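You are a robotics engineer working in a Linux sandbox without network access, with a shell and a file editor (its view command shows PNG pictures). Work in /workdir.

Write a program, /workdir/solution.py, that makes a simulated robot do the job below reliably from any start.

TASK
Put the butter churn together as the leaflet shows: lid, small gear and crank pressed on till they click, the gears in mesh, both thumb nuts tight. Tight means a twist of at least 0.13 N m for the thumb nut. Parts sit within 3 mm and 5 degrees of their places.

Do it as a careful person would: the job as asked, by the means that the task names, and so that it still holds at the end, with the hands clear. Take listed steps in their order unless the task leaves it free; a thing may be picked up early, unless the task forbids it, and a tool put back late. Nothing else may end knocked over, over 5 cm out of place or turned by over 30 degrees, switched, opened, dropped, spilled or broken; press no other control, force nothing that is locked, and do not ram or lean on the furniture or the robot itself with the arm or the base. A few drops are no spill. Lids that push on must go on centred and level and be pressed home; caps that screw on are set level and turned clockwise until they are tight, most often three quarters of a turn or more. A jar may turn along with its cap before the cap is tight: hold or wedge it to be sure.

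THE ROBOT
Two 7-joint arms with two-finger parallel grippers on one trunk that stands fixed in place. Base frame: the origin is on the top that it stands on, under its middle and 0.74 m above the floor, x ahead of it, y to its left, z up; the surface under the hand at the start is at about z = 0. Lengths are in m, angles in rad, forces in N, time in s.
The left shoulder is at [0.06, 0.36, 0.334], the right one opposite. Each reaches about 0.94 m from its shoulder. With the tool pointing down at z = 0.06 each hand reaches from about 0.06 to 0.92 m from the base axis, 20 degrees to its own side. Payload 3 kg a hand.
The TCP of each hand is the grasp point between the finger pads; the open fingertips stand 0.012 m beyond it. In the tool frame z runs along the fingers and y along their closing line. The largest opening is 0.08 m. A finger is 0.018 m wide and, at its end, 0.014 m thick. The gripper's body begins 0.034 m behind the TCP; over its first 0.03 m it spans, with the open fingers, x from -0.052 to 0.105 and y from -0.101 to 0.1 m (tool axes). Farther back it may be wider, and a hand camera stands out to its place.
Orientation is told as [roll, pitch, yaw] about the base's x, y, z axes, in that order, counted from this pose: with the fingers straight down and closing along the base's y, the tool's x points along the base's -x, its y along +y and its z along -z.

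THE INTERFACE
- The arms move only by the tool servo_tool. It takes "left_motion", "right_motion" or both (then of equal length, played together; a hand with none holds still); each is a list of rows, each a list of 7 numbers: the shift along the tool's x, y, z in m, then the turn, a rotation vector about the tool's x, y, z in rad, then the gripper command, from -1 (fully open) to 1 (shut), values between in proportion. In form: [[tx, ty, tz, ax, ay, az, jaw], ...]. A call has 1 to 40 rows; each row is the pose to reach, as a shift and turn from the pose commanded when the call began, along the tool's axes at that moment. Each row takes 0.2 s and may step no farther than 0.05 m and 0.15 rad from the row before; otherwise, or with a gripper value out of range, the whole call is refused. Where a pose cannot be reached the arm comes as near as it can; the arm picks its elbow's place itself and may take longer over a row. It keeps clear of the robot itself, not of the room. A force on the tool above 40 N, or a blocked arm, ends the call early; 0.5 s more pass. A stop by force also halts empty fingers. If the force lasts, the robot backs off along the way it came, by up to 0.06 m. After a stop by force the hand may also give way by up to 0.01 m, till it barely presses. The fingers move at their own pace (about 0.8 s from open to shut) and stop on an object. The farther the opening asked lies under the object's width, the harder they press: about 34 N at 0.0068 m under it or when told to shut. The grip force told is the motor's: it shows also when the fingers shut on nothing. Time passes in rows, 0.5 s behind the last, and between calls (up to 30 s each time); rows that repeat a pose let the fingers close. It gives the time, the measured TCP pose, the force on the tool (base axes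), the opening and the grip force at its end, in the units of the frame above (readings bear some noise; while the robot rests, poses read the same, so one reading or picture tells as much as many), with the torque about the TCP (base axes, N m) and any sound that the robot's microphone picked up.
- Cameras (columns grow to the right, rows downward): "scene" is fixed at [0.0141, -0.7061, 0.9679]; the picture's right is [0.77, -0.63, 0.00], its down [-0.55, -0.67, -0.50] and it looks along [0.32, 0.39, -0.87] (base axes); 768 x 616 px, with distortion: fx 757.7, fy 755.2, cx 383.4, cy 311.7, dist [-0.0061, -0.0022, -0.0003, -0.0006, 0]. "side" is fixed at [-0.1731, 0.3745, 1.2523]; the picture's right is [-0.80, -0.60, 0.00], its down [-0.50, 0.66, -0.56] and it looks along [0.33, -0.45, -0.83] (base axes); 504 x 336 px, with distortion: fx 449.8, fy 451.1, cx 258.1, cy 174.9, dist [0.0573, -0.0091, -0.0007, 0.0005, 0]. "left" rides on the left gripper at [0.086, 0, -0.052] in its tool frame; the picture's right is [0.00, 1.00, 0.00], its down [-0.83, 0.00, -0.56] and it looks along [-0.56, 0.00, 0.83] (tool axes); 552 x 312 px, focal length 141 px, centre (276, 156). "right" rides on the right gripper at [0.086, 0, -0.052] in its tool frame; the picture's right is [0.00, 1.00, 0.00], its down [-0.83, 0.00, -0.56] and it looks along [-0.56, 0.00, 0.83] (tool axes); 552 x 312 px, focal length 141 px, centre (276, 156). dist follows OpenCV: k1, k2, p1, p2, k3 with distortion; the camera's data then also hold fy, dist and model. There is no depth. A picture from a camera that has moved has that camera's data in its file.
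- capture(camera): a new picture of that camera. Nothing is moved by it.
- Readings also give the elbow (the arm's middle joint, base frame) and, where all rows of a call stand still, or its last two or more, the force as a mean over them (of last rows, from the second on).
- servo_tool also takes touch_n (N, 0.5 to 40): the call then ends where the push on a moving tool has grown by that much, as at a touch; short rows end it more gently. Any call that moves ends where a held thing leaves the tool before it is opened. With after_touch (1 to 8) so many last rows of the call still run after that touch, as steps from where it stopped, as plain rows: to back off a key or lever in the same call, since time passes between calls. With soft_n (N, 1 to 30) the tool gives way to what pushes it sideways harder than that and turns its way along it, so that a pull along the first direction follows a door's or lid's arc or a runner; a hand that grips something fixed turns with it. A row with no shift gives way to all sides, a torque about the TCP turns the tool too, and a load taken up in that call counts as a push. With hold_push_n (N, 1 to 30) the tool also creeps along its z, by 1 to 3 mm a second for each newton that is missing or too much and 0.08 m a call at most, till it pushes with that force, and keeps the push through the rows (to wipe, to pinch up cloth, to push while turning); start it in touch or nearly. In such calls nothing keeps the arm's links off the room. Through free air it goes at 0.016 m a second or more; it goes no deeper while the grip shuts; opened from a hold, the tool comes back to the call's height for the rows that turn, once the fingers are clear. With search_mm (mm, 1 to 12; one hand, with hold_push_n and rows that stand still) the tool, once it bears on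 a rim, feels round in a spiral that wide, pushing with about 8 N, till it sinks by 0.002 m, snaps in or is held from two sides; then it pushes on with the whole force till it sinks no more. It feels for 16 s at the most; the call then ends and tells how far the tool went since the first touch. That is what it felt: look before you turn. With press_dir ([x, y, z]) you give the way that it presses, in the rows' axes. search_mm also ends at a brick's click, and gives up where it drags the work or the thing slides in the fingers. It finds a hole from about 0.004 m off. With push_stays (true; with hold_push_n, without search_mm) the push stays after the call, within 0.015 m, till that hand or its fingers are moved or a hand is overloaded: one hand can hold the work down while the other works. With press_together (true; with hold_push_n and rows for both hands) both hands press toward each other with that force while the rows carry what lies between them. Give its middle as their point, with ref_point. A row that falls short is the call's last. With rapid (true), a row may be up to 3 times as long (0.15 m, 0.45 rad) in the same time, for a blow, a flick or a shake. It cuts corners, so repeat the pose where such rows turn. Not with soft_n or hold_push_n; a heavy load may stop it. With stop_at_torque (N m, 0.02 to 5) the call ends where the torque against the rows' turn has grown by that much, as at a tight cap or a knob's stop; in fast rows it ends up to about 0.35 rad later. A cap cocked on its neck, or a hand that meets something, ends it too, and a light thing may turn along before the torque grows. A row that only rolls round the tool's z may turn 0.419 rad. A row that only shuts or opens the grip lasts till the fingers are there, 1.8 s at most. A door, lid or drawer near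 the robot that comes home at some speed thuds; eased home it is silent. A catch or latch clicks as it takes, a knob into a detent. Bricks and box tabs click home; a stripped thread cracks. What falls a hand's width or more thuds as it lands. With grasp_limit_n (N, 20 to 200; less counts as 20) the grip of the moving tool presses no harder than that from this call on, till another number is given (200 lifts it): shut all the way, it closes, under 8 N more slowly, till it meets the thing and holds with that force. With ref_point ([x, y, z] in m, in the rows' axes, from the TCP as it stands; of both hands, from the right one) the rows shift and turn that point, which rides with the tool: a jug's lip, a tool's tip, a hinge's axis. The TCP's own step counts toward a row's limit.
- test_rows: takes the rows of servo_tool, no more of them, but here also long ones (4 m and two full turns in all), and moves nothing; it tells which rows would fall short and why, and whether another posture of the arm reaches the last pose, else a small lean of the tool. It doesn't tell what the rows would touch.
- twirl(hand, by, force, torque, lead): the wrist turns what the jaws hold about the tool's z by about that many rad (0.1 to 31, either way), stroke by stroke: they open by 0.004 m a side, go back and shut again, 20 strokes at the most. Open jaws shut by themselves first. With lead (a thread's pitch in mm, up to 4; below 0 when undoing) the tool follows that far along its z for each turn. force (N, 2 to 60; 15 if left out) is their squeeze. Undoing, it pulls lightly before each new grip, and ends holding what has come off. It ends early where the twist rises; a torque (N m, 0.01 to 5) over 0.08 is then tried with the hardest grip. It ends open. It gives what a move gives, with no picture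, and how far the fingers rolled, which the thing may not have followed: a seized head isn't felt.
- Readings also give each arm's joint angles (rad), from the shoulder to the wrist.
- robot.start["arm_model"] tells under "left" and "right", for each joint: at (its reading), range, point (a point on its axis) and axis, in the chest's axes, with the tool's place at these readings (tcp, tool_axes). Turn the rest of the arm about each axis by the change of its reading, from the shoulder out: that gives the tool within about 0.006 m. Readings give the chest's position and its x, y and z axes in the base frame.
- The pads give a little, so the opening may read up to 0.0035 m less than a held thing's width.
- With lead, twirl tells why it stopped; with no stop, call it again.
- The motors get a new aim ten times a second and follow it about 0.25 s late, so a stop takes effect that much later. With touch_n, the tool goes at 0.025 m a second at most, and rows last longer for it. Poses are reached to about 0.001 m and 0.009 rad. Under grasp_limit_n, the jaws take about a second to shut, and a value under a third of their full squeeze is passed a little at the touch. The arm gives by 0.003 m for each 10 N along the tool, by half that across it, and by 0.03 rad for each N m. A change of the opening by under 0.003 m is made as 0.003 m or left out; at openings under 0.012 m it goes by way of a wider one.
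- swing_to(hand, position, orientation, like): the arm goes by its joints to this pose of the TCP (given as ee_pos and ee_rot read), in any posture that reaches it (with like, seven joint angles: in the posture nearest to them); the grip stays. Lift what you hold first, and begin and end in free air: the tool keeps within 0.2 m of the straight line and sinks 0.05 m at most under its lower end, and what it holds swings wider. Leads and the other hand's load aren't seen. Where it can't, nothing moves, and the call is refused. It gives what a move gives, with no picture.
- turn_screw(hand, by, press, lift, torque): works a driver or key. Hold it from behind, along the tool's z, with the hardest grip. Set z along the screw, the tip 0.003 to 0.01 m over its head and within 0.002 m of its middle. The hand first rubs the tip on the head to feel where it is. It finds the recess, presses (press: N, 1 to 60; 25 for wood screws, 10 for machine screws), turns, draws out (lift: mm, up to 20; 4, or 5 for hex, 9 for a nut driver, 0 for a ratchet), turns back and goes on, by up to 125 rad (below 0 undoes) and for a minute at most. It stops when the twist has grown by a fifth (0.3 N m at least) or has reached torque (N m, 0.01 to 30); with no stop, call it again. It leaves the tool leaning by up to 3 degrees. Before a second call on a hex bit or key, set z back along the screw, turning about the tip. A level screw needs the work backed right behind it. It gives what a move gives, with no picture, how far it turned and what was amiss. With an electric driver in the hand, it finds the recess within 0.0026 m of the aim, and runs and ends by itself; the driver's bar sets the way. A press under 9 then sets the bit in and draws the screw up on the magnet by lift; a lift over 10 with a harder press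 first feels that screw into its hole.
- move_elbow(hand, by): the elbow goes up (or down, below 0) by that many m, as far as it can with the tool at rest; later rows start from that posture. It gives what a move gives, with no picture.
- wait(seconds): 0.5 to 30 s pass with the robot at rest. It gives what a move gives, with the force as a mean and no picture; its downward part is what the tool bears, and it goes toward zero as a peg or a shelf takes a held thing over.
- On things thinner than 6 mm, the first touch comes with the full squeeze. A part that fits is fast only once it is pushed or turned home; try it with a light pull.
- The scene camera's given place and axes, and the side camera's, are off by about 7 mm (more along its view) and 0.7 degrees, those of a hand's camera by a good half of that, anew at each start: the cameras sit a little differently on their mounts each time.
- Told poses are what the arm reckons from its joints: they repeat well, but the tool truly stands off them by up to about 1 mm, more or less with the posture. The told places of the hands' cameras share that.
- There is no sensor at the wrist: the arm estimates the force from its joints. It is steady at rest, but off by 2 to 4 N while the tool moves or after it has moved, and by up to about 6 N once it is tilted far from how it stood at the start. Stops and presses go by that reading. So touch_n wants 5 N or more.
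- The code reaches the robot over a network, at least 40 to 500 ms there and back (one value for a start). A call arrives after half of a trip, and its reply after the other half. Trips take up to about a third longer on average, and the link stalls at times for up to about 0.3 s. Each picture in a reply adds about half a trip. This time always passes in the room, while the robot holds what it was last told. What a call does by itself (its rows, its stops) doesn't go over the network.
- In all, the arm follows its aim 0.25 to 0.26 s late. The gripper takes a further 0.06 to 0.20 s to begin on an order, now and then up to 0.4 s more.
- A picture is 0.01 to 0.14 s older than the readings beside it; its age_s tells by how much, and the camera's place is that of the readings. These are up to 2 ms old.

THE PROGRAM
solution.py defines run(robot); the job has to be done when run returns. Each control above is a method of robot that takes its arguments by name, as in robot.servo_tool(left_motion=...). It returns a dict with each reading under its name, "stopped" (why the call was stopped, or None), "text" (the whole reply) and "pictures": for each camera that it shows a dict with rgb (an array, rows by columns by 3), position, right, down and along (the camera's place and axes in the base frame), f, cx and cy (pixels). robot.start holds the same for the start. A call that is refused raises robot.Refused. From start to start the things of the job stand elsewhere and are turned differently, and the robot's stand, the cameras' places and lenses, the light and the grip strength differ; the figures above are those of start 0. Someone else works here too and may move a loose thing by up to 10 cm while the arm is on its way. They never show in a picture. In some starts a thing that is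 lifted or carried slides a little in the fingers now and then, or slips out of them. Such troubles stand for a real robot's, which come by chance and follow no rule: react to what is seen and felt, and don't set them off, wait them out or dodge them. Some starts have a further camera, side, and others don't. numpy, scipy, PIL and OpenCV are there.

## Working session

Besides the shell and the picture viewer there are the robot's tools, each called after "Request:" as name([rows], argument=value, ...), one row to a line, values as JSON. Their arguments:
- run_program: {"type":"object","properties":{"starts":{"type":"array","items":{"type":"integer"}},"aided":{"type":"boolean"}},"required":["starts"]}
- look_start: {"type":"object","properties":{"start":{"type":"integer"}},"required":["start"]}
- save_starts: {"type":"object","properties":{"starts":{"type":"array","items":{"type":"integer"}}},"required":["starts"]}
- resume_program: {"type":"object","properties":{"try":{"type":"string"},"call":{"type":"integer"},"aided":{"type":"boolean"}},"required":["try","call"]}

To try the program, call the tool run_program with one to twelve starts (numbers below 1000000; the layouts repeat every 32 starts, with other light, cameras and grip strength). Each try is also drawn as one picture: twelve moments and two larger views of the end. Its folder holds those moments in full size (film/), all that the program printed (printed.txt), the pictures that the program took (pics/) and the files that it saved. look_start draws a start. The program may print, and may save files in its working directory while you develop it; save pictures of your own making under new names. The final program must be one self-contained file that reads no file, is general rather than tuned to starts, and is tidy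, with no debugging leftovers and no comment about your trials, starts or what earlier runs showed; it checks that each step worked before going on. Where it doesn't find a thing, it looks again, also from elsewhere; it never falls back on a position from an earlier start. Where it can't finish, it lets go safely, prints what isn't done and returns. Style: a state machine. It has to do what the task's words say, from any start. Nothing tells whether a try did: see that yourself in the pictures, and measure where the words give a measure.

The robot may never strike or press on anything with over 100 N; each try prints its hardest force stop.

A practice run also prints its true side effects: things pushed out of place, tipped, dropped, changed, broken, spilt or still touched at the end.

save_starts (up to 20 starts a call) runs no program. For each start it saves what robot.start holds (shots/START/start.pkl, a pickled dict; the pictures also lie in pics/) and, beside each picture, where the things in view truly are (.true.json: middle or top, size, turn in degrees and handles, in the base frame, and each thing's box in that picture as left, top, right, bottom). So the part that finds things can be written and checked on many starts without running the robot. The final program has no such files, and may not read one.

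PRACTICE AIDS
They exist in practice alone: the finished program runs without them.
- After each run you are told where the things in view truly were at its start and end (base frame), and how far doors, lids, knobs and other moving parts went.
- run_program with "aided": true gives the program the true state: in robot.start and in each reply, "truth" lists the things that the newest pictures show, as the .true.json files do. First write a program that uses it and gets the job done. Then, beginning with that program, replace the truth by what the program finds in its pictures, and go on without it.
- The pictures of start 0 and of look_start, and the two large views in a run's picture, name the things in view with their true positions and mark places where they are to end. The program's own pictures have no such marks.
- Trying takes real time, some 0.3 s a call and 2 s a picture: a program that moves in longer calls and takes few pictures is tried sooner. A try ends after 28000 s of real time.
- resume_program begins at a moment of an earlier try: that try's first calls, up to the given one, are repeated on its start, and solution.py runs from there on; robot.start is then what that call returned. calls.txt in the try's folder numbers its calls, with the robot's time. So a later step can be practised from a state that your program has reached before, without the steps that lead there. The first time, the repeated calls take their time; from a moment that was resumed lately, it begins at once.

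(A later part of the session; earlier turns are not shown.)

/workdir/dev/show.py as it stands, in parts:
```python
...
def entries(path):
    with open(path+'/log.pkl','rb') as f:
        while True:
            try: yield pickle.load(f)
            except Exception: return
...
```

```bash
cd /workdir; cat src/h_find.py
```

```text
# ---------------------------------------------------------------- finding things

def cells_of(table, pitch):
    """Points all over the table, as rows and columns."""
    xs, ys = (np.arange(-half, half, pitch) for half in table.kind.bounds.high[:2])
    return apply(table.pose, grid(xs, ys, [0.0])).reshape(len(xs), len(ys), 3)


def find_table(views, arms):
    """The smallest rectangle round the arms' feet and the largest patch of the table's colour; its x runs across it."""
    cells = cells_of(Thing(Shape(Block((-1300, 1300), (-1300, 1300), (0, 0))), np.eye(4)), 0.01)
    votes = 0
    for view in views:
        pixels = view.project(cells)
        steep = length(cells - view.pose[:3, 3]) < 4 * view.pose[2, 3]
        votes += steep * view.sample(view.free, pixels) * (view.sample(view.colour("table"), pixels) - 0.3)
    _, labels, stats, _ = cv2.connectedComponentsWithStats(cv2.morphologyEx(np.uint8(votes > 0.2), cv2.MORPH_OPEN, np.ones((5, 5))))
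    if len(stats) < 2:
        raise Trouble("the table was not found")
    feet = [arm.chain.foot[:2, 3] + 0.07 * OUTWARDS[:, :2] for arm in arms]
    middle, sides, angle = cv2.minAreaRect(np.float32(np.vstack([cells[labels == 1 + stats[1:, 4].argmax(), :2], *feet])))
    yaw = wrap(2 * (angle + 90 * (sides[0] > sides[1])) * DEG) / 2
    depth, width = np.sort(sides) / 2 / MM
    return Thing(Shape(Block((-depth, depth), (-width, width), (-30, 0))), shift(*middle) @ turn(z=yaw))


def flat_moves(xs, ys, yaws, about=(0.0, 0.0)):
    return np.array([shift(*np.add(about, (x, y))) @ turn(z=yaw) @ shift(*np.negative(about)) for x, y, yaw in product(xs, ys, yaws)])


class Search:
    """Looks for one kind of thing by its colours, in those parts of the views that nothing else accounts for.

    The table's wooden border and what lies behind it can mislead, so that strip is searched only if asked for.
    """

    def __init__(self, kind, views, table, others, border=False):
        self.kind, self.views, self.table, self.others = kind, views, table, others
        self.masks = [self.mask(view, border) for view in views]

    def mask(self, view, border):
        def top(inset, height):
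            x, y = self.table.kind.bounds.high[:2] / MM - inset
            slab = Thing(Shape(Block((-x, x), (-y, y), (-1, height))), self.table.pose)
            return cv2.resize(view.covered([slab]), tuple(view.size))

        area = 1 if self.kind is LEAFLET else top(30, 0)
        if border:
            area = np.maximum(area, top(-5, 25) * (1 - view.colour("wood")))
        return area * cv2.resize(view.free * (1 - view.covered(self.others)), tuple(view.size))

    def votes(self, points, colour):
        """For each point, the evidence of all views, and how well they see it."""
        votes = weights = 0
        for view, mask in zip(self.views, self.masks):
            pixels = view.project(points)
            weight = view.sample(mask, pixels) * np.minimum(0.4 / length(points - view.pose[:3, 3]), 1) ** 3
            votes, weights = votes + weight * view.sample(view.evidence(colour), pixels), weights + weight
        return np.array([votes / (weights + 0.15), weights])

    def likeness(self, pose, moves):
        """How well the colours bear out the pose after each move (at best one), and how well it is seen there."""
        def votes(points, colour):
            return self.votes(points @ moves[:, :3, :3].transpose(0, 2, 1) + moves[:, None, :3, 3], colour)

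        inside = np.concatenate([votes(apply(pose, points), colour) for colour, points in self.kind.samples.items()], 2).mean(2)
        rim = Thing(self.kind, pose).rim()
        rim += OUTWARDS * (8 * MM + np.ptp(rim, axis=0).max() / 15)
        rim[:, 2] = apply(pose, self.kind.solids[0].corners())[:, 2].min()
        return 0.7 * inside[0] + 0.3 * votes(rim, "table")[0].mean(1), inside[1]

    def candidates(self, rest, near=None):
        """Likely poses, each with its likeness. The search begins at patches of the first solid's colour."""
        solid = self.kind.solids[0]
        anchor, size = (solid.low + solid.high) / 2, np.median(solid.high - solid.low)
        raised = (0, 0, apply(rest, anchor)[2])
        pitch = np.clip(size / 10, 3 * MM, 15 * MM)
        cells = cells_of(self.table, pitch)
        allowed = length(cells - near) < 0.2 if near is not None else np.ones(cells.shape[:2], bool)
        for other in self.others:
            allowed[allowed] = np.any(cells[allowed] @ OUTWARDS.T > (other.rim() * OUTWARDS).sum(1) + 0.016, 1)
        votes = self.votes(cells + raised, solid.colour)[0]
        patches = cv2.GaussianBlur(votes, (0, 0), size / pitch / 4) - 0.3 * cv2.GaussianBlur(votes, (0, 0), size / pitch)
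        symmetry = self.kind.symmetry if abs(rest[2, 2]) > 0.99 else 1
        yaws = ROUND[:len(ROUND) // symmetry] if symmetry else [0.0]
        if self.kind is LEAFLET:
            rest, yaws = turn(z=heading(self.table.pose) - np.pi / 2) @ rest, [0.0]
        steps = np.array([0, -1, 1])
        found = []
        while len(found) < 5 and patches[allowed].max(initial=-1) > 0:
            seed = cells[allowed][patches[allowed].argmax()]
            allowed &= length(cells - seed) > size
            pose = shift(*(seed - apply(rest, anchor))[:2]) @ rest
            for scale, turns in ((2, yaws), (2, [0]), (2, [0]), (1, [0]), (0.5, yaws), (1, 5 * DEG * steps), (0.5, 2 * DEG * steps)):
                moves = flat_moves(steps * scale * pitch, steps * scale * pitch, turns, apply(pose, anchor)[:2])
                scores = self.likeness(pose, moves)[0]
                pose = moves[scores.argmax()] @ pose
            found.append((scores.max(), Thing(self.kind, pose)))
        return found

    def best(self, near=None):
        """Poses of the likeliest such thing, each with its likeness: one for each way that it may rest there."""
        found = [self.candidates(rest, near) for rest in self.kind.rests]
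        top, place = max(((score, thing.centre) for pairs in found for score, thing in pairs), key=first, default=(0, 0))
        size = length(self.kind.bounds.high - self.kind.bounds.low) / 2
        found = [[(score, thing.pose) for score, thing in pairs
                  if score > max(top - 0.25, 0.3) and length(thing.centre - place) < size] for pairs in found]
        return [max(pairs, key=first) for pairs in found if pairs]


class Eyes:
    """Takes the pictures and keeps the room's picture of things up to date."""

    SEEN = 0.62
    CLEARLY = 1.05
    BY_COLOUR = 0.5
    UPRIGHT = 0.12
    AS_IT_STOOD = 0.1

    def __init__(self, robot, room):
        self.robot, self.room = robot, room
        arms = {arm.name: arm for arm in room.arms}
        self.first = [View(picture, room, arms.get(name)) for name, picture in robot.start["pictures"].items()]
        self.views = []

    def look(self, arm):
        return View(self.robot.capture(camera=arm.name)["pictures"][arm.name], self.room, arm)

    def tour(self, arm, enough):
        """Takes the arm's camera from one best next place to another, while there is enough left to see."""
        room = self.room
        cells = cells_of(room.table, 0.025).reshape(1, -1, 3)
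        wanted = (length(cells[0] - arm.chain.foot[:3, 3]) < 0.85) & (cells[0, :, 1] * np.sign(arm.chain.foot[1, 3]) > -0.1)

        def worth(view, points, free):
            return view.sample(free, view.project(points)) * np.clip(0.2 / ((points - view.pose[:3, 3]) ** 2).sum(-1) - 0.3, 0, 1)

        postures = arm.chain.all_round((0.34, 0.48, 0.62), [0.32], ROUND[::4])
        postures = postures[(arm.chain.tool(postures)[:, 0, 3] > 0.15) & (room.clearance(arm, postures, 0.08) > 0.02)]
        if not len(postures):
            return
        model = next(view for view in self.first if view.arm is arm)
        gains = 1 - np.exp(-worth(model, np.array([apply(model.tool @ inverse(pose), cells[0]) for pose in arm.chain.tool(postures)]),
                                  1 - model.covered([Thing(Shape(Balls(hand_spheres(0.08))), model.tool)])))
        while True:
            seen = sum(worth(view, cells, view.free * (1 - view.covered(room.things + room.fixtures)))[0] for view in self.views)
            news = gains @ (wanted * np.exp(-seen)) * 0.025 ** 2
            if news.max() < enough:
                return
            best = np.argmax(news / (4 + np.abs(postures - arm.posture).max(1)))
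            gains[length(postures - postures[best]) < 0.8] = 0
            room.travel(arm, postures[best])
            self.views.append(self.look(arm))
            room.table = find_table(self.first + self.views, room.arms)

    def sights(self, thing, views, pivot=None, most=400):
        """The thing's edges in the views; they move about the pivot or, without one, with each view's hand."""
        others = [other for other in self.room.things if other is not thing]
        sights = []
        for view in views:
            lines = outline(view, thing, others + view.load)
            lines = lines[::len(lines) * len(views) // most + 1]
            sights.append(Edges(view, lines, view.tool if pivot is None else pivot, min(0.3 / length(thing.pose[:3, 3] - view.pose[:3, 3]), 1) ** 2))
        return sights

    def sharpen(self, thing, views, reach, swing=8 * DEG):
        """Slides and turns a thing on the table till its edges fit, and tells how well they do.

        The edges of glass are faint, so they count for more, provided that much of them shows.
        """
        pivot = shift(*thing.centre)
        turns = thing.kind.symmetry or not thing.upright
        sights = self.sights(thing, views, pivot)
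        move, score = align(sights, [reach, reach, 0, 0, 0, swing if turns else 0])
        thing.pose = pivot @ move @ inverse(pivot) @ thing.pose
        shown = max(len(edges.points) for edges in sights) * len(views) / 200
        return score * (1.4 * min(shown, 1) if "glass" in thing.kind.samples else 1)

    def calibrate(self, arm, spans, things=()):
        """Finds how the hand's camera sits, from the fingers and from things whose places are known."""
        views = [view for view in self.first + self.views if view.arm is arm]
        sights = [Edges(view, finger_edges(view)[k % 3::3], view.tool, 2 / len(views)) for k, view in enumerate(views)]
        for thing in things:
            sights += self.sights(thing, views[1:], most=120)
        arm.mount = inverse(align(sights, spans)[0]) @ arm.mount

    def find(self, kinds):
        """Fills the room with those kinds of things that the survey's views show; returns the kinds that they don't."""
        room, missing = self.room, list(kinds)
        known, room.things = room.things, []
        for thing in known:
            if thing.kind in missing and self.still_there(thing):
                room.things.append(thing)
                missing.remove(thing.kind)
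        brass = []
        for kind in list(missing):
            thing = Thing(kind, np.eye(4))
            found = self.search(thing, self.views).best() or self.search(thing, self.views, border=True).best()
            if found:
                self.polish(thing, self.views, found)
                room.things.append(thing)
                missing.remove(kind)
                brass += [thing] * (kind in (NUT, SMALL_GEAR))
        self.sort_out(brass)
        return missing

    def still_there(self, thing):
        score = self.sharpen(thing, self.views, 6 * MM)
        likeness = self.search(thing, self.views).likeness(thing.pose, np.eye(4)[None])[0][0]
        return score + self.BY_COLOUR * likeness > self.CLEARLY

    def sort_out(self, brass):
        """The small gear and the thumb nuts have one colour; the gear is the one whose edges say so most."""
        gear = next((thing for thing in brass if thing.kind is SMALL_GEAR), None)
        if gear and len(brass) > 1:
            for thing in brass:
                thing.pose = shift(*thing.centre[:2])
            likeliest = max(brass, key=lambda thing: self.gear_like(thing, self.views))
            gear.kind, likeliest.kind = likeliest.kind, SMALL_GEAR

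    def doubt(self, thing, view):
        """If a small gear that could not be taken looks like a thumb nut from close by, the likeliest nut is the gear."""
        nuts = [other for other in self.room.things if other.kind is NUT]
        if nuts and thing.kind is SMALL_GEAR and thing.upright and self.gear_like(thing, [view]) < 0:
            max(nuts, key=lambda nut: self.gear_like(nut, self.views)).kind, thing.kind = SMALL_GEAR, NUT

    def polish(self, thing, views, starts, reach=None):
        """Fits the edges of a thing from several poses, each with its likeness, and keeps the likeliest fit.

        Colours tell little about how a lid is turned, or which way round a small part lies on its side.
        """
        size = length(thing.kind.bounds.high - thing.kind.bounds.low)
        fits = []
        for likeness, thing.pose in starts:
            lid = thing.upright and "pale" in thing.kind.samples and not reach
            turns = ROUND if lid else [0, np.pi] if size < 0.05 and abs(thing.pose[2, 2]) < 0.99 else [0]
            self.sharpen(thing, views, reach or max(8 * MM, size / 10))
            for thing.pose in [thing.turned(angle) for angle in turns]:
                score = self.sharpen(thing, views, 3 * MM if lid else 8 * MM)
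                fits.append((score + self.BY_COLOUR * likeness + self.UPRIGHT * thing.upright, score, thing.pose))
        DEBUG("polish", thing.kind.name, str([(round(np.arccos(f[2][2, 2].clip(-1, 1)) / DEG), round(float(f[1]), 2), round(float(f[0]), 2)) for f in sorted(fits, key=first)[::-1][:4]]))
        _, score, thing.pose = max(fits, key=first)
        return score

    def gear_like(self, thing, views):
        """By how much an upright brass part's edges are more like the small gear's than a thumb nut's."""
        kind, pose, scores = thing.kind, thing.pose, []
        for thing.kind in (SMALL_GEAR, NUT):
            scores.append(self.sharpen(thing, views, 4 * MM))
            thing.pose = pose
        thing.kind = kind
        return scores[0] - scores[1]

    def survey(self, kinds):
        """Looks the table over, more closely if something is missing, and returns the kinds that stay missing."""
        room = self.room
        room.floor, self.views = LEAFLET_HEIGHT, []
        for enough in (0.04, 0.025):
            for arm in room.arms[::-1]:
                self.tour(arm, enough)
                self.calibrate(arm, [0.011] * 3 + [0] * 3)
            missing = self.find(kinds)
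            if not missing:
                break
        for _ in range(2):
            for arm in room.arms[::-1]:
                self.calibrate(arm, [0.002] * 3 + [0.012] * 3, room.things)
            for thing in room.things:
                self.sharpen(thing, self.views, 4 * MM, 3 * DEG)
        room.floor = 0.0
        return missing

    def search(self, thing, views, border=False):
        others = [other for other in self.room.things if other is not thing]
        return Search(thing.kind, views, self.room.table, others, border)

    def locate(self, thing, view):
        """Fits a thing as it stood or, if that fits better, as its colours show it now. Tells how far it has moved."""
        before = thing.pose
        score = self.sharpen(thing, [view], 8 * MM)
        fits = [(score + self.AS_IT_STOOD * (1 + thing.revisions) + self.UPRIGHT * thing.upright, score, thing.pose)]
        others = [pair for pair in self.search(thing, [view]).best(thing.centre) if thing.way_from(pair[1]) > 6 * MM]
        if others:
            score = self.polish(thing, [view], others)
            fits.append((score + self.UPRIGHT * thing.upright, score, thing.pose))
        _, score, thing.pose = max(fits, key=first)
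        DEBUG("locate", thing.kind.name, [round(f[1], 2) for f in fits], thing.pose, round(np.arccos(thing.pose[2, 2].clip(-1, 1)) / DEG))
        if score < self.SEEN:
            raise Trouble(f"the {thing.kind.name} is not to be seen where it was")
        thing.revisions += thing.pose[:3, 2] @ before[:3, 2] < 0.7
        return thing.way_from(before)

    def review(self, arm, target):
        """Looks whether the target and the things round it are still in their places, and follows those that are not."""
        view = self.look(arm)
        if arm.load:
            self.measure_hold(arm, view)
        moves = [self.locate(target, view)] if target else []
        for thing in self.room.things:
            if thing is not target and thing.kind is not LEAFLET:
                likeness, seen = self.search(thing, [view]).likeness(thing.pose, flat_moves(*[(0, -4 * MM, 4 * MM)] * 2, [0]))
                if seen[0] > 0.6 and likeness.max() < -0.1:
                    DEBUG("gone", thing.kind.name, round(likeness.max(), 2))
                    moves.append(self.locate(thing, view))
        return max(moves, default=0) < 8 * MM

    def measure_hold(self, arm, view):
        """Finds how the part sits in the fingers. Its height and tilt stay as they were unless it has clearly slid."""
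        thing, pivot = view.load[0], view.tool @ shift(z=PAD_MIDDLE)
        sights = [Edges(view, outline(view, thing), pivot)]
        roll = 5 * DEG * bool(thing.kind.symmetry or not thing.upright)
        (move, score), (slid, better) = (align(sights, [6 * MM, 1.5 * MM, rise, 0, tip, roll])
                                         for rise, tip in ((0, 0), (8 * MM, 15 * DEG)))
        DEBUG("hold", round(score, 2), round(better, 2), (move[:3, 3] / MM).round(1), (slid[:3, 3] / MM).round(1), (rotvec(slid) / DEG).round())
        if max(score, better) < self.SEEN:
            raise Trouble(f"the {thing.kind.name} does not show in the fingers as it should")
        thing.pose = pivot @ (slid if better > score + 0.15 else move) @ inverse(pivot) @ thing.pose
        arm.hold = inverse(view.tool) @ thing.pose

    def height_of(self, part, view):
        """How high above its place on the churn a part shows, or None if it doesn't show there."""
        move, score = align(self.sights(part, [view], part.pose), [MM, MM, 0.02, 0, 0, 8 * DEG * bool(part.kind.symmetry)])
        DEBUG("height", round(score, 2), (move[:3, 3] / MM).round(1))
        return move[2, 3] if score > self.SEEN else None
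```

```bash
cd /workdir; cat src/i_job.py; cat dev/logger.py; cat dev/mk.sh
```

```text
# ---------------------------------------------------------------- the job

class State(Enum):
    START = auto()
    SURVEY = auto()
    PLAN = auto()
    PICK = auto()
    STAGE = auto()
    AIM = auto()
    SEAT = auto()
    PRESS = auto()
    MAKE_ROOM = auto()
    TIGHTEN = auto()
    CHECK = auto()
    REGRIP = auto()
    RECOVER = auto()
    FINISH = auto()
    END = auto()


class Job:
    """The state machine. Each state is the method of its name, which returns the next state."""

    MOST_TROUBLES = 12
    MOST_STATES = 400
    TIGHT = 0.16
    PITCH = 1 * MM / (2 * np.pi)

    def __init__(self, robot):
        self.robot = robot
        self.room = Room([Arm(robot, name) for name in ("left", "right")])
        self.eyes = Eyes(robot, self.room)
        self.planner = Planner(self.room)
        self.done = self.troubles = 0
        self.choice = self.lane = self.berth = self.last_berth = self.part = None
        self.turned = 0.0

    def run(self):
        state = State.START
        for count in range(self.MOST_STATES):
            DEBUG("state", state.name, self.done)
            try:
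                state = getattr(self, state.name.lower())()
            except Blocked as trouble:
                DEBUG("blocked", str(trouble))
                self.troubles += 0.2
                retry = {State.PICK: State.PLAN, State.AIM: State.AIM, State.STAGE: State.STAGE}
                state = retry.get(state, State.RECOVER) if self.troubles < self.MOST_TROUBLES else State.RECOVER
            except (Trouble, self.robot.Refused) as trouble:
                print(f"{state.name.lower()}: {trouble}")
                self.troubles += 1
                state = State.RECOVER
            if state is State.END or self.troubles > self.MOST_TROUBLES + 3:
                break
        left = [step.kind.name for step in STEPS[self.done:]]
        print("Not done: " + ", ".join(left) if left else "The butter churn is put together.")

    @property
    def step(self):
        return STEPS[self.done]

    @property
    def arm(self):
        return self.lane.arm

    def loose(self, kind):
        return [thing for thing in self.room.things if thing.kind is kind]

    def reach(self, lane):
        """Goes to the top of a lane. One that could not be reached is not chosen again."""
        self.room.barred.append(lane)
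        self.room.travel(lane.arm, lane.posture)
        self.lane = lane
        lane.arm.move(lane.top)
        self.room.barred.pop()

    def rise(self):
        """Goes straight up to the height of the lane's top."""
        self.arm.move(shift(z=max(self.lane.top[2, 3] - self.arm.pose[2, 3], 0)) @ self.arm.pose)

    def seat_for(self, pose):
        """The step's place on the churn; a part that may be turned any way stays turned as it is."""
        seat = self.room.churn.pose @ self.step.pose()
        return seat if self.step.kind is BRIDGE else shift(*seat[:3, 3]) @ turn(z=heading(pose))

    def goal(self, rise=0.0):
        """The tool's pose with the held part that high above its place."""
        return shift(z=rise) @ self.seat_for(self.arm.pose @ self.arm.hold) @ inverse(self.arm.hold)

    def height(self):
        """How high the held part is above its place."""
        return (self.arm.pose @ self.arm.hold)[2, 3] - self.step.seat[2] * MM

    def let_go(self):
        self.part = Thing(self.arm.load.kind, self.arm.pose @ self.arm.hold)
        self.arm.relax()
        self.arm.open(self.arm.grip.width * MM + SPARE)

    def take(self, thing, grip, pose):
        """Comes down to a thing and shuts the fingers, which draw it to their middle."""
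        arm = self.arm
        arm.settle(shift(z=0.025) @ pose)
        touched = arm.probe(pose, 9, 4 * MM)
        if arm.miss(pose) > (2.5 if touched else 4) * MM:
            raise Trouble(f"the hand did not get down to the {thing.kind.name}")
        arm.shut()
        hold = inverse(arm.pose) @ thing.pose
        arm.hold, arm.grip = shift(y=-apply(hold, np.array(grip.point) * MM)[1]) @ hold, grip
        DEBUG("take", round(arm.gap / MM, 1), (arm.hold[:3, 3] / MM).round(1))
        if abs(arm.gap - grip.width * MM) > 2 * MM:
            raise Trouble(f"the fingers did not close on the {thing.kind.name}")
        arm.load = thing

    # ------------------------------------------------------------ states

    def start(self):
        room = self.room
        room.table = find_table(self.eyes.first, room.arms)
        for arm in room.arms:
            if arm.pose[2, 3] < 0.33:
                arm.move(shift(z=0.34 - arm.pose[2, 3]) @ arm.pose)
            arm.parked = arm.posture
        for arm in room.arms[::-1]:
            room.park(arm, room.table.pose[:3, 3])
        return State.SURVEY

    def survey(self):
        churn, wanted = churn_after(self.done), [step.kind for step in STEPS[self.done:]]
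        order = [PADDLE, LID, churn, LARGE_GEAR, BRIDGE, CRANK, SLEEVE, NUT, SMALL_GEAR]
        missing = self.eyes.survey([LEAFLET] + sorted(wanted + [churn], key=order.index))
        DEBUG("mounts", [arm.mount for arm in self.room.arms])
        DEBUG("survey", [kind.name for kind in missing], [(t.kind.name, t.pose) for t in self.room.things])
        if LEAFLET in missing or churn in missing:
            raise Trouble("the jar or the leaflet was not found")
        self.room.churn = self.loose(churn)[0]
        self.room.churn.margin = 2 * MM
        if self.step.kind in missing and self.last_berth:
            self.berth, self.last_berth = self.last_berth, None
            return State.REGRIP
        return State.PLAN

    def plan(self):
        if self.done == len(STEPS):
            return State.FINISH
        if not self.loose(self.step.kind):
            self.troubles += 2
            raise Trouble(f"the {self.step.kind.name} was not found")
        self.choice = self.planner.choose(self.step, self.loose(self.step.kind))
        self.berth, self.turned = None, 0.0
        self.choice.lane.arm.sounds = ""
        return State.PICK

    def pick(self):
        thing, grip, lane = self.choice.thing, self.choice.grip, self.choice.lane
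        lane.arm.open(grip.width * MM + SPARE)
        self.reach(lane)
        planned = thing.pose
        if not self.eyes.review(self.arm, thing):
            return State.PLAN
        for _ in range(3):
            self.arm.move(shift(z=HOVER) @ follow(lane.pose, grip, planned, thing.pose))
            view = self.eyes.look(self.arm)
            way = self.eyes.locate(thing, view)
            if way > 8 * MM:
                self.rise()
                return State.PLAN
            if way < 2.5 * MM:
                break
        if thing.kind in (NUT, SMALL_GEAR):  # DEBUG
            DEBUG("gearlike", thing.kind.name, round(self.eyes.gear_like(thing, [view]), 2))
        try:
            self.take(thing, grip, follow(lane.pose, grip, planned, thing.pose))
        except Trouble:
            self.eyes.doubt(thing, view)
            raise
        self.choice.lane.pose = self.arm.pose
        self.room.things.remove(thing)
        self.rise()
        return State.AIM if self.choice.direct else State.STAGE

    def stage(self):
        """Stands the held part up where it can be taken for its step."""
        arm = self.arm
        self.eyes.measure_hold(arm, self.eyes.look(arm))
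        lane = self.planner.staging(arm, self.step, arm.grip, arm.hold)
        if lane is None:
            raise Trouble(f"there is no place to stand the {self.step.kind.name}")
        self.reach(lane)
        if not self.eyes.review(arm, None):
            return State.STAGE
        self.set_down(lane.pose)
        self.part.pose = self.part.kind.settle(self.part.pose)[0]
        self.room.things.append(self.part)
        self.rise()
        return State.PLAN

    def set_down(self, pose):
        self.arm.move(shift(z=0.025) @ pose)
        if not self.arm.probe(shift(z=-0.012) @ pose, 6, 2 * MM):
            raise Trouble("the table was not felt under the part")
        self.let_go()

    def aim(self):
        """Brings the held part over its place, by looking at both in the same picture."""
        arm, step, churn = self.arm, self.step, self.room.churn
        lane = self.planner.fitting(arm, step, arm.grip, arm.hold)
        if lane is None:
            return State.STAGE
        self.reach(lane)
        self.berth = self.last_berth = lane
        if not self.eyes.review(arm, churn):
            return State.AIM
        rise = (step.entry - step.seat[2]) * MM + LOOK_RISE
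        for _ in range(3):
            arm.settle(self.goal(rise))
            view = self.eyes.look(arm)
            self.eyes.measure_hold(arm, view)
            if self.eyes.locate(churn, view) > 8 * MM:
                self.rise()
                return State.AIM
            DEBUG("aim", ((self.goal(rise) - arm.pose)[:3, 3] / MM).round(1))
            if arm.miss(self.goal(rise)) < 1.5 * MM:
                arm.settle(self.goal(rise - 0.01))
                return State.SEAT
        raise Trouble(f"the {step.kind.name} does not stay put in the fingers")

    def seat(self):
        """Lowers the part. Where it catches on the way, the hand feels round for the hole, or rocks it into mesh."""
        arm, step = self.arm, self.step
        rock = [(0, 0, 0, 0, 0, angle) for angle in 0.05 * np.r_[1:4, 4:-4:-1, -4:1]]
        for width in (4, 4, 6, 8, None):
            arm.probe(shift(z=-self.height() - 7 * MM) @ arm.pose, 10, 2.5 * MM)
            DEBUG("seat", step.kind.name, round(self.height() / MM, 1), round(arm.push))
            if self.height() < -5 * MM:
                self.berth = None
                raise Trouble(f"the churn is not under the {step.kind.name}")
            if self.height() < (step.thread + 3.5) * MM:
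                return State.PRESS if step.clicks else State.TIGHTEN if step.thread else State.CHECK
            if step.kind is LARGE_GEAR and self.height() < 12 * MM:
                arm.play(rock, hold_push_n=6)
            elif width:
                arm.play([np.zeros(6)] * 3, hold_push_n=6, search_mm=width)
            arm.relax()
        raise Trouble(f"the {step.kind.name} does not go on")

    def press(self):
        arm = self.arm
        for force in (28, 35, 39):
            if "snap" not in arm.sounds:
                arm.relax()
                arm.probe(shift(z=-0.02) @ arm.pose, force, MM)
                DEBUG("press", round(self.height() / MM, 1), round(arm.push), arm.sounds)
        if "snap" not in arm.sounds:
            raise Trouble(f"the {self.step.kind.name} did not click")
        return State.MAKE_ROOM if self.step.kind is LID else State.CHECK

    def make_room(self):
        """Slides the churn a little by its lid, if a part stands too close beside it to be taken."""
        arm, churn = self.arm, self.room.churn
        arm.relax()
        churn.pose = shift(*churn.pose[:3, 3]) @ turn(z=heading(arm.pose @ arm.hold))
        slide, before = self.planner.way_out(arm), arm.pose
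        if slide is not None:
            arm.probe(slide @ before, 15, 4 * MM)
            churn.pose = shift(*(arm.pose - before)[:2, 3]) @ churn.pose
        return State.CHECK

    def tighten(self):
        """Turns the nut in long strokes while it runs free, then in short ones till two running end in a firm twist."""
        arm, sweep, thread = self.arm, min(self.lane.sweep, 4.9), self.step.thread * MM / self.PITCH
        self.let_go()
        down = Thing(NUT, shift(*self.part.pose[:2, 3], (self.step.seat[2] + 1.5) * MM))
        start = grasp_pose(down, arm.grip, heading(arm.pose @ DOWN), 0.0)
        twists, resisted, mark = [0.0, 0.0], False, self.turned
        while min(twists[-2:]) < self.TIGHT:
            if self.turned > 1.6 * thread:
                raise Trouble("the thumb nut does not get tight")
            free = 0 if resisted else 0.88 * thread - self.turned
            angle = min(sweep, free) if free > 0.4 else 0.15 if twists[-1] > self.TIGHT else 0.35
            if self.turned - mark + angle > sweep:
                arm.roll(mark - self.turned)
                mark = self.turned
            arm.settle(start @ turn(z=self.turned - mark))
            if free > 0.4:
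                twist, stopped = self.stroke(angle, 0.3, 4 * MM, stop_at_torque=0.22)
            else:
                twist, stopped = self.stroke(angle, 0.075, 10 * MM)
            twists.append(twist)
            resisted = stopped or twist > 0.6 * self.TIGHT
        return State.CHECK

    def stroke(self, angle, pace, depth, **options):
        """Shuts the fingers, bears down so that the jar stays put, rolls the hand and lets go.

        Tells the twist that the fingers held at the end, and whether the stroke was cut short. The reading has an
        error that changes with every move of the arm, so the twist is what it loses as the fingers open.
        """
        arm, before = self.arm, self.arm.posture[6]
        rolls = np.linspace(0, angle, int(angle / pace) + 2)
        stopped = arm.play([(0, 0, 0, 0, 0, 0, 0.0)] + [(0, 0, depth, 0, 0, roll) for roll in rolls], **options)
        self.turned += abs(arm.posture[6] - before)
        gap, twist = arm.gap, arm.twist
        DEBUG("push", round(arm.push), round(arm.pose[2, 3] / MM, 1))
        arm.open(arm.grip.width * MM + SPARE)
        twist -= arm.twist
        DEBUG("stroke", round(self.turned, 1), stopped, round(twist, 2), round(gap / MM, 1), round(arm.pose[2, 3] / MM, 1))
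        if not stopped:
            arm.play([(0, 0, -depth, 0, 0, 0)])
        if abs(gap - arm.grip.width * MM) > 2 * MM:
            raise Trouble("the thumb nut is not between the fingers")
        return twist, stopped

    def inspect(self):
        """Looks at the churn from above the part's place, and tells how high the part sits there.

        The lid gives the churn its heading, and the twist on a nut may have turned it.
        """
        step, churn = self.step, self.room.churn
        view = self.eyes.look(self.arm)
        if step.kind is LID:
            churn.pose = shift(*churn.pose[:3, 3]) @ turn(z=heading(self.part.pose))
        turns = np.array([0, -12, -24] if step.thread else [0]) * DEG
        starts = [(0.0, churn.turned(angle, self.part.centre)) for angle in turns]
        before, churn.kind = churn.kind, churn_after(self.done + 1)
        score = self.eyes.polish(churn, [view], starts, 6 * MM)
        churn.kind = before
        self.part.pose = self.seat_for(self.part.pose)
        height = self.eyes.height_of(self.part, view)
        if height is None or score < Eyes.SEEN:
            raise Trouble(f"the {step.kind.name} does not show in its place")
        return height

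    def check(self):
        """Lets go, and looks whether the part sits in its place."""
        if self.arm.load:
            self.let_go()
        self.arm.move(shift(z=0.04) @ self.arm.pose)
        if self.inspect() > 2.8 * MM:
            raise Trouble(f"the {self.step.kind.name} sits too high")
        self.rise()
        self.done, self.berth, self.last_berth = self.done + 1, None, None
        self.room.churn.kind, self.room.barred = churn_after(self.done), []
        return State.PLAN

    def regrip(self):
        """Takes hold again of a part that may have stayed on the churn; a round one from whichever side is best."""
        arm, berth, self.berth = self.berth.arm, self.berth, None
        arm.open(arm.grip.width * MM + SPARE)
        if not self.step.kind.symmetry:
            berth = self.planner.fitting(arm, self.step, arm.grip, arm.hold) or berth
        self.reach(berth)
        self.part = Thing(self.step.kind, berth.pose @ arm.hold)
        arm.move(self.goal(0.06))
        height = max(self.inspect(), 0.0)
        self.part.pose = shift(z=height) @ self.part.pose
        self.berth = berth
        self.take(self.part, arm.grip, self.goal(height))
        return State.SEAT

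    def recover(self):
        """Frees the hand: a part that is nearly home stays there, any other goes back to where it was taken."""
        if self.lane:
            arm = self.arm
            if arm.load and arm.gap < 3 * MM:
                arm.load = None
            else:
                self.room.barred.append(self.lane)
            if arm.load and not (self.berth and self.height() < 8 * MM):
                arm.grip, self.berth = replace(arm.grip, width=arm.gap / MM), None
                self.rise()
                self.reach(self.choice.lane)
                self.set_down(self.choice.lane.pose)
            arm.open(arm.gap + SPARE)
            self.rise()
            self.lane = None
        if self.troubles >= self.MOST_TROUBLES or self.done == len(STEPS):
            return State.FINISH
        return State.REGRIP if self.berth else State.SURVEY

    def finish(self):
        for arm in self.room.arms:
            self.room.swing(arm, arm.parked)
        return State.END


def run(robot):
    Job(robot).run()


# ---- development only
import pickle as _pk, time as _tm, traceback as _tb
class _Log:
    def __init__(s, robot):
        s.r = robot; s.start = robot.start; s.Refused = robot.Refused; s.n = 0; s.t = 0; s.truth = robot.start.get("truth")
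        s.f = open("log.pkl", "wb"); s.put("start", {}, robot.start)
    def put(s, name, kw, r):
        r = dict(r); s.t = r.get("t", s.t); s.truth = r.get("truth") or s.truth
        r["pictures"] = {k: {**p, "rgb": cv2.imencode(".png", p["rgb"])[1]} for k, p in r.get("pictures", {}).items()}
        _pk.dump((s.n, name, kw, r), s.f); s.f.flush()
    def note(s, *what):
        _pk.dump((s.n, "note", {}, what), s.f); s.f.flush()
    def __getattr__(s, name):
        def call(**kw):
            r = getattr(s.r, name)(**kw); s.n += 1; s.put(name, kw, r); return r
        return call
def DEBUG(*what):
    LOG.note(round(LOG.t), *[w for w in what if not isinstance(w, View)])
Job.MOST_TROUBLES = 8
_run = run
def run(robot):
    global LOG
    LOG = _Log(robot); t0 = _tm.time(); c0 = _tm.process_time()
    try: _run(LOG)
    except Exception: print("CRASH", [(f.name, f.lineno) for f in _tb.extract_tb(__import__("sys").exc_info()[2])][-3:], _tb.format_exc().splitlines()[-1][:200])
    print(f"[calls {LOG.n} sim {LOG.t:.0f} real {_tm.time()-t0:.0f} cpu {_tm.process_time()-c0:.0f}]")
cd /workdir; cat src/[a-i]_*.py dev/logger.py > solution.py; python -m pyflakes solution.py 2>/dev/null || python -c "import ast;ast.parse(open('solution.py').read())"
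```

```bash
cd /workdir; for f in load.py ds.py mkds.py ed.py show.py t34.py t36.py; do echo "## $f"; cat dev/$f; done; ls -la /tmp/ds.pkl; df -h /workdir | tail -1
```

```text
## load.py
import os,sys,glob,time,pickle; sys.path.insert(0,'/workdir/dev')
for f in sorted(glob.glob('/workdir/src/[a-i]_*.py')): exec(compile(open(f).read(),f,'exec'))
exec(open('/workdir/dev/aid.py').read())
from truth import truth,start
from cam import proj
np.set_printoptions(precision=3,suppress=True,linewidth=200)
class Fake:
    def __init__(s,k): s.start=start(k)
def sheet(tiles,n,name='/workdir/dev/m.png'):
    tiles=list(tiles)+[0*tiles[0]]*(-len(tiles)%n)
    cv2.imwrite(name,np.vstack([np.hstack(tiles[i:i+n]) for i in range(0,len(tiles),n)]))
exec(open('/workdir/dev/runlog.py').read())
def DEBUG(*w): pass
## ds.py
exec(open('/workdir/dev/load.py').read())
import show
def dataset(path):
    """Replay with calibrated mounts; each view has .state, .done and .things (true)."""
    R=Replay(path); notes=[(e[0],e[3]) for e in R.log if e[1]=='note']
    ms=[w for n,w in notes if w[1]=='mounts']
    if not ms:
        job=Job(Tape(path)); job.start(); job.survey(); ms=[(0,0,[a.mount for a in job.room.arms])]
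    for a,m in zip(R.arms,ms[0][2]): a.mount=m
    for v in R.views:
        v.state,v.done=[w[2:4] for n,w in notes if w[1]=='state' and n<v.n][-1]; v.things=[true_thing(t) for t in v.truth or []]; v.load=[]
    return R
def overlay(v,things,centre,half=60,z=5):
    c=np.clip(v.project(centre),half,v.size-half).astype(int)-half
    im=cv2.resize(v.rgb[c[1]:c[1]+2*half,c[0]:c[0]+2*half,::-1],None,fx=z,fy=z,interpolation=cv2.INTER_CUBIC)
    for t in things:
        for p in (v.project(outline(v,t,[o for o in things if o is not t])[:,:3])-c)*z: cv2.circle(im,(int(p[0]),int(p[1])),1,(255,0,255),-1)
    return im
def why(room,arm,q,opening=None):
    c,r=arm.chain.spheres(q,hand_spheres(opening) if opening else arm.carried()); c=c[0]; other=room.other(arm); out=[]
    for k,(n,o) in enumerate(room.walls()): d=o-c@n-r; out.append((d.min(),f'wall{k}',d.argmin()))
    d=c[:,2]-r-room.floor; d[:15]=9; out.append((d.min(),'floor',d.argmin()))
    for th,name in [(t,t.kind.name) for t in room.things]+list(zip(room.fixtures,('mast','pedL','pedR')))+[(other.body(other.parked,0.08) if opening else other.body(other.posture,other.gap),'other')]:
        d=th.kind.distance(th.pose,c)-r-th.margin
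        if th.pose is arm.chain.foot: d[:15]=9
        out.append((d.min(),name,d.argmin()))
    return [(float(round(a*1e3,1)),b,int(c)) for a,b,c in sorted(out)[:3]]
## mkds.py
# crops of small parts with truth -> /tmp/ds_<run>.pkl
exec(open('/workdir/dev/ds.py').read())
out=[]
for path in sys.argv[2:]:
    R=dataset(path); beliefs={e[0]:e[3] for e in R.log if e[1]=='note' and e[3][1]=='belief'}
    for v in R.views:
        for t in v.truth or []:
            k=NAMES[t['name']]; c=np.array(t['centre'])
            if k not in (NUT,SMALL_GEAR,SLEEVE,CRANK,LARGE_GEAR,PADDLE): continue
            d=length(c-v.pose[:3,3]); px=v.project(c); held=v.gap<0.03 and length(c-v.tool[:3,3])<0.02+0.03*(k is CRANK) and v.state in('STAGE','AIM')
            if not v.shows(px,15) or d>0.42 or (c[2]>0.08 and not held): continue
            if not held and v.sample(v.free,px[None,None])[0,0]<0.9: continue
            b=beliefs.get(v.n); pose=None
            if b:
                cand=[p for name,p in b[2]+b[3] if name==k.name and length(apply(p,k.middle)-c)<0.012]
                pose=cand[0] if cand else None
            out.append(dict(run=path,n=v.n,kind=k.name,tilt=t['tilt'],yaw=t['yaw'],c=c,d=d,held=held,state=v.state,belief=pose))
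pickle.dump(out,open(sys.argv[1],'wb'))
from collections import Counter
print(sorted(Counter((o['kind'],'held' if o['held'] else 'near' if o['d']<0.2 else 'far',int(round(o['tilt']/15)*15)) for o in out).items()))
## ed.py
def sub(f,*pairs):
    f='/workdir/src/'+f if '/' not in f else f
    s=open(f).read()
    for a,b in zip(pairs[::2],pairs[1::2]):
        assert s.count(a)==1,(f,a,s.count(a))
        s=s.replace(a,b)
    open(f,'w').write(s)
def between(f,a,b,new):
    f='/workdir/src/'+f; s=open(f).read(); i=s.index(a); j=s.index(b,i) if b else len(s); open(f,'w').write(s[:i]+new+s[j:])
## show.py
import sys,pickle,numpy as np
np.set_printoptions(precision=1,suppress=True,linewidth=200)
def entries(path):
    with open(path+'/log.pkl','rb') as f:
        while True:
            try: yield pickle.load(f)
            except Exception: return
def fmt(w):
    if isinstance(w,np.ndarray) and w.shape==(4,4): return str((w[:3,3]*1e3).round(1))
    if isinstance(w,list) and w and isinstance(w[0],(tuple,np.ndarray)): return ''
    if isinstance(w,np.ndarray): return np.array2string(w,precision=2)
    return str(w).replace('np.float64','').replace('np.float32','')
if __name__=='__main__':
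    path=sys.argv[1]; keys=sys.argv[2].split(',') if len(sys.argv)>2 and sys.argv[2] else None; lo=int(sys.argv[3]) if len(sys.argv)>3 else 0; hi=int(sys.argv[4]) if len(sys.argv)>4 else 1e9
    line=''
    for n,name,kw,r in entries(path):
        if not lo<=n<=hi: continue
        if name=='note':
            if r[1]=='state':
                if r[2] in('PLAN','RECOVER','SURVEY'): print(line); line=''
                line+=f' <{r[2]}{r[3] if r[2]=="PLAN" else ""} c{n} t{r[0]}>'
            elif keys is None or r[1] in keys: line+=' '+' '.join(map(fmt,r[1:]))+';'
        elif keys and 'calls' in keys and name!='capture':
            s='left' if 'left_motion' in kw or kw.get('hand')=='left' else 'right'
            line+=f"\n  {n} {name[:5]} {s[0]} {len(kw.get(s+'_motion',[]))} { {k:v for k,v in kw.items() if k not in ('left_motion','right_motion','hand','position','orientation','like')} } p={np.array(r[s+'_ee_pos'])*1e3} r={np.degrees(r[s+'_ee_rot'])} F={np.array(r[s+'_wrist_force'])} Mz={r[s+'_moment'][2]:.2f} g={r[s+'_finger_gap']*1e3:.1f} {(r['stopped'] or '')[:50]}"
    print(line)
## t34.py
import sys,glob,numpy as np
sys.path.insert(0,'/workdir/dev')
from show import entries
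w=lambda a:(a+180)%360-180
for path in sorted(sum([glob.glob('runs/'+p+'*') for p in sys.argv[1].split(',')],[])):
    rows=[]; prev=None; free=[]
    for n,name,kw,r in entries(path):
        if name=='note':
            if r[1]=='state':
                if rows and r[2]!='TIGHTEN':
                    tw=[x[1] for x in rows[:-4]]
                    print(path[-8:],s,'free',np.round([np.mean(tw),np.std(tw),np.max(tw)],2) if tw else '', '|'.join(f' {a} tw{b} nut{c} jar{d} F{e} g{f} ' for a,b,c,d,e,f in rows[-int(sys.argv[2]):])); rows=[]
                st=r[2]
            if r[1]=='push': F=r[2]
            if r[1]=='stroke':
                if cur and prev: rows.append((r[2],r[4],round(w(cur[0]-cur[1]-prev[0]+prev[1])),round(w(cur[1]-prev[1])),F,gf))
                prev=cur
        elif name!='capture':
            s='left' if 'left_motion' in kw or kw.get('hand')=='left' else 'right'
            p=np.array(r[s+'_ee_pos']); T=r.get('truth') or []
            if r[s+'_grip_force']>5: gf=round(r[s+'_grip_force'])
            nut=[t for t in T if t['name']=='thumb nut' and np.linalg.norm(t['centre']-p)<0.03]; br=[t for t in T if t['name']=='gear bridge']
            cur=(nut[0]['yaw'],br[0]['yaw']) if nut and br else None
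## t36.py
import sys,glob,numpy as np
sys.path.insert(0,'/workdir/dev')
from show import entries
from scipy.spatial.transform import Rotation
from collections import defaultdict
L=defaultdict(list)
for path in sorted(glob.glob('runs/'+sys.argv[1]+'*')):
    line=None; kind=None; T=None
    def near(r,p):
        c=[t for t in r.get('truth') or [] if t['name'].endswith(kind.split()[-1]) and kind.split()[0] in t['name']]
        return min(c,key=lambda t:np.linalg.norm(t['centre']-p)) if c else None
    for n,name,kw,r in entries(path):
        if name=='note':
            if r[1]=='lab':
                if line and 'take' in line or line and 'REC' in line: L[kind].append(line)
                kind=r[2]; line=f'{path[-3:]}@{n} {r[3]}{"^" if r[4] else "v"}'; seen=False
            if line is None: continue
            if r[1]=='state':
                st=r[2]
                if st=='RECOVER': line+=' REC'
            if r[1]=='outcome' and not seen: line+=f' true{r[4]}'; seen=True
            if r[1]=='take': line+=f' take(l{lean:.0f} z{p[2]*1e3:.0f} g{r[2]} t{t and t["tilt"]})'
            if r[1]=='hold': line+=f' h{r[2]},{r[3]}/{t and t["tilt"]}'+(f'{r[6][1]:+.0f}' if r[3]>r[2]+.15 else '')
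        elif name!='capture' and line:
            s='left' if 'left_motion' in kw or kw.get('hand')=='left' else 'right'
            p=np.array(r[s+'_ee_pos']); R=Rotation.from_euler('xyz',r[s+'_ee_rot']).as_matrix(); lean=np.degrees(np.arctan2(-R[2,0],R[2,2])); t0=t if 't' in dir() else None; t=near(r,p)
            if st=='STAGE' and 'touch_n' in kw: line+=f' down(l{lean:.0f} z{p[2]*1e3:.0f} {t0 and t0["tilt"]}>{t and t["tilt"]} zc{t and round(t["centre"][2]*1e3)} F{r[s+"_wrist_force"][2]:.0f}{"" if r["stopped"] else " nostop"})'; after=2
            elif st=='STAGE' and 'down' in line and after:
                after-=1
                if not after: line+=f' => {t and t["tilt"]}'
            if 'left the' in (r.get('stopped') or ''): line+=' LEFT'
for k,v in L.items():
    if len(sys.argv)>2 and k not in sys.argv[2].split(','): continue
    print(k); print('\n'.join(sorted(v,key=lambda l:l.split()[1])))
-rw-r--r-- 1 agent agent 490076 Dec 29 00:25 /tmp/ds.pkl
/dev/vda        252G  5.0G   77G   7% /
```

```bash
cd /workdir; export OMP_NUM_THREADS=1; python dev/t34.py 026,025,024 4 | cut -c1-260; grep -l crack runs/*/calls.txt runs/*/printed.txt 2>/dev/null | head
```

```text
Traceback (most recent call last):
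  File "/workdir/dev/t34.py", line 16, in <module>
    if cur and prev: rows.append((r[2],r[4],round(w(cur[0]-cur[1]-prev[0]+prev[1])),round(w(cur[1]-prev[1])),F,gf))
                                                                                                             ^
NameError: name 'F' is not defined
```

```bash
cd /workdir; export OMP_NUM_THREADS=1; cat dev/aid.py dev/runlog.py; grep -h -i "force" runs/026*/printed.txt | head; python - <<'E'
import sys
sys.path.insert(0,'dev')
from show import entries
import glob
for p in sorted(glob.glob('runs/026*')):
    out=[]
    for n,name,kw,r in entries(p):
        if name=='note' and r[1]=='push': out.append(r[2])
    print(p,out)
E
```

```text
NAMES={'small gear':SMALL_GEAR,'thumb nut':NUT,'black sleeve':SLEEVE,'large gear':LARGE_GEAR,'gear bridge':BRIDGE,'butter churn crank':CRANK,'butter churn lid':LID,'maple paddle':PADDLE,'butter churn jar':JAR,'butter churn leaflet':LEAFLET}
BOX={JAR:(0,0,62.5),PADDLE:(0,0,74),LID:(0,0,34),SMALL_GEAR:(0,0,8),LARGE_GEAR:(0,0,28.5),SLEEVE:(0,0,16),BRIDGE:(0,20.5,4.5),NUT:(0,0,6.5),CRANK:(29.5,0,19.5)}
def true_thing(t):
    k=NAMES[t['name']]; c=t['centre']; R=turn(z=t['yaw']*DEG)
    if k is LEAFLET: return Thing(k,shift(c[0],c[1])@R@shift(y=-0.0965)@turn(x=-36*DEG),0.006)
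    p=shift(*c)@R@turn(x=t['tilt']*DEG if t['tilt']>20 else 0)@shift(*-np.array(BOX[k])*MM)
    if t['tilt']<=20 and p[2,3]<0.002: p[2,3]=0
    return Thing(k,p)
def readlog(path):
    out=[]
    with open(path+'/log.pkl','rb') as f:
        while True:
            try: e=pickle.load(f)
            except Exception: return out
            if e[1]!='note':
                for p in e[3].get('pictures',{}).values(): p['rgb']=cv2.imdecode(p['rgb'],1)
            out.append(e)
class Replay:
    """Views of a logged run, with the truth."""
    def __init__(s,path,limit=None):
        s.log=readlog(path); s.start=s.log[0][3]; s.arms=[Arm(s,n) for n in ('left','right')]; s.room=Room(s.arms); s.eyes=Eyes(s,s.room); s.views=[]; s.T={}
        s.see(s.start)
        for n,name,kw,r in s.log[1:]:
            if name=='note': continue
            if name=='capture':
                a=s.arms[kw['camera']=='right']; v=View(r['pictures'][a.name],s.room,a); v.n=n; v.truth=r.get('truth'); s.views.append(v)
                if limit and len(s.views)>=limit: break
                if not limit: s.see(r)
            elif 'left_ee_pos' in r:
                for a in s.arms: a.note(r)
    def see(s,r):
        for t in r.get('truth') or []: s.T[(t['name'],tuple(t['centre']))]=t
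class End(BaseException): pass
class Tape:
    """A robot that answers from a log."""
    class Refused(Exception): pass
    def __init__(s,path): s.log=[e for e in readlog(path) if e[1]!='note']; s.start=s.log[0][3]; s.k=0
    def __getattr__(s,name):
        def call(**kw):
            s.k+=1
            if s.k>=len(s.log) or s.log[s.k][1]!=name: s.last=(name,kw); raise End
            return s.log[s.k][3]
        return call
class Ghost:
    """A robot that moves at once and always shows its first pictures."""
    class Refused(Exception): pass
    def __init__(s,k):
        s.start=start(k); s.r=dict(s.start); s.r['stopped']=None; s.A={n:Arm(s,n) for n in ('left','right')}; s.time=0; s.shots=[]
    def put(s,n,q):
        T=s.A[n].chain.tool(q)[0]; s.time+=0.7+np.abs(q-s.r[n+'_joint angles']).max()/0.7; s.r=dict(s.r)
        s.r[n+'_joint angles']=list(q); s.r[n+'_ee_pos']=T[:3,3]; s.r[n+'_ee_rot']=Rotation.from_matrix((T@DOWN)[:3,:3]).as_euler('xyz'); return s.r
    def swing_to(s,hand,like,**k): return s.put(hand,np.array(like))
    def servo_tool(s,**k):
        n='left' if 'left_motion' in k else 'right'; row=k[n+'_motion'][-1]; q=np.array(s.r[n+'_joint angles']); c=s.A[n].chain
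        return s.put(n,c.solve((c.tool(q)[0]@shift(*row[:3])@turn(*row[3:6]))[None],q)[0][0])
    def capture(s,camera):
        a=s.A[camera]; p=dict(s.start['pictures'][camera]); M=a.chain.tool(s.r[camera+'_joint angles'])[0]@inverse(a.pose)
        p['position']=apply(M,p['position'])
        for k in ('right','down','along'): p[k]=M[:3,:3]@p[k]
        s.shots.append((camera[0],(M@a.pose)[:2,3].round(2).tolist(),round(heading(M@a.pose@DOWN)/DEG)))
        return {'pictures':{camera:p}}
tighten: stopped in row 4 (right hand): the force on the tool passed its limit at 40 N (the readings are from after the stop); the commanded pose is now the measured one
tighten: stopped in row 4 (left hand): the force on the tool passed its limit at 40 N (the readings are from after the stop); the commanded pose is now the measured one
runs/026_start103 [5, 6, 4, 1, 16, 3, 3, 6, 5, 15, 14, 17, 15, 14, 15, 16, 18, 15, 12, 7, -1, 18, 0, 16, 0, 16, 6, -1, 21, 1, 18, 9, 5, 7, 16, 17, 17, 18, 14, 17, 14, 16, 15, 15]
runs/026_start107 [2, 22, 2, 24, 10, 11, 2, 23, 14, 14, 10, 10, 11, 13, 11, 1, 26, 13, 8, 13, 23, 23, 24, 23, 22, 21, 23, 20, 23, 22, 22, 2, 22, 11, 9, 11, 13, 1, 28, 9, 1, 9, 9, 23, 22, 23, 24, 25, 22, 22, 23, 23, 23]
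runs/026_start109 [-1, 16, 6, 7, 7, 6, 9, 0, 17, 7, 6, 17, 21, 20, 18, 18, 19, 17, 18, 16, 19, 8, 7, 8, 7, -1, 20, 9, 10, 9, 18, 21, 21, 19, 19, 18, 21, 20, 21, 20, 19, 21, 19]
runs/026_start111 [7, 4, 5, -2, 25, -2, 14, 6, 7, 6, 11, 14, 15, 15, 16, 17, 17, 18, 20, 18, 4, 4, 5, 4, 4, 6, 3, 18, 16, 15, 14, 15, 16, 14, 14, 17, 15, 17, 15, 16, 14, 13]
runs/026_start117 [8, 8, 8, 5, 6, 2, 19, 8, 8, 7, 7, 20, 18, 16, 13, 14, 15, 17, 19, 17, 2, 20, 7, 8, 9, 2, 20, 7, 10, 9, 8, 24, 19, 21, 21, 19, 23, 22, 23, 21, 23, 23, 22, 22, 20, 21, 20, 19, 21, 23, 24, 24, 25, 25, 22, 25, 22, 19, 20, 19, 18, 22, 20, 19, 22, 22, 22, 20, 22, 20, 20, 20, 18, 21, 22, 21, 22, 22, 21, 21, 20, 21, 21, 22, 21, 24, 24, 23, 23, 25, 21]
runs/026_start140 [8, 8, 8, 11, 8, 7, 11, 21, 17, 18, 18, 21, 18, 15, 18, 19, 19, 22, 19, 19, 18, 16, 18, 8, 1, 16, 8, 9, 9, 8, 8, 6, 22, 20, 21, 15, 18, 21, 17, 15, 17, 18, 18, 18, 17, 19, 17]
```

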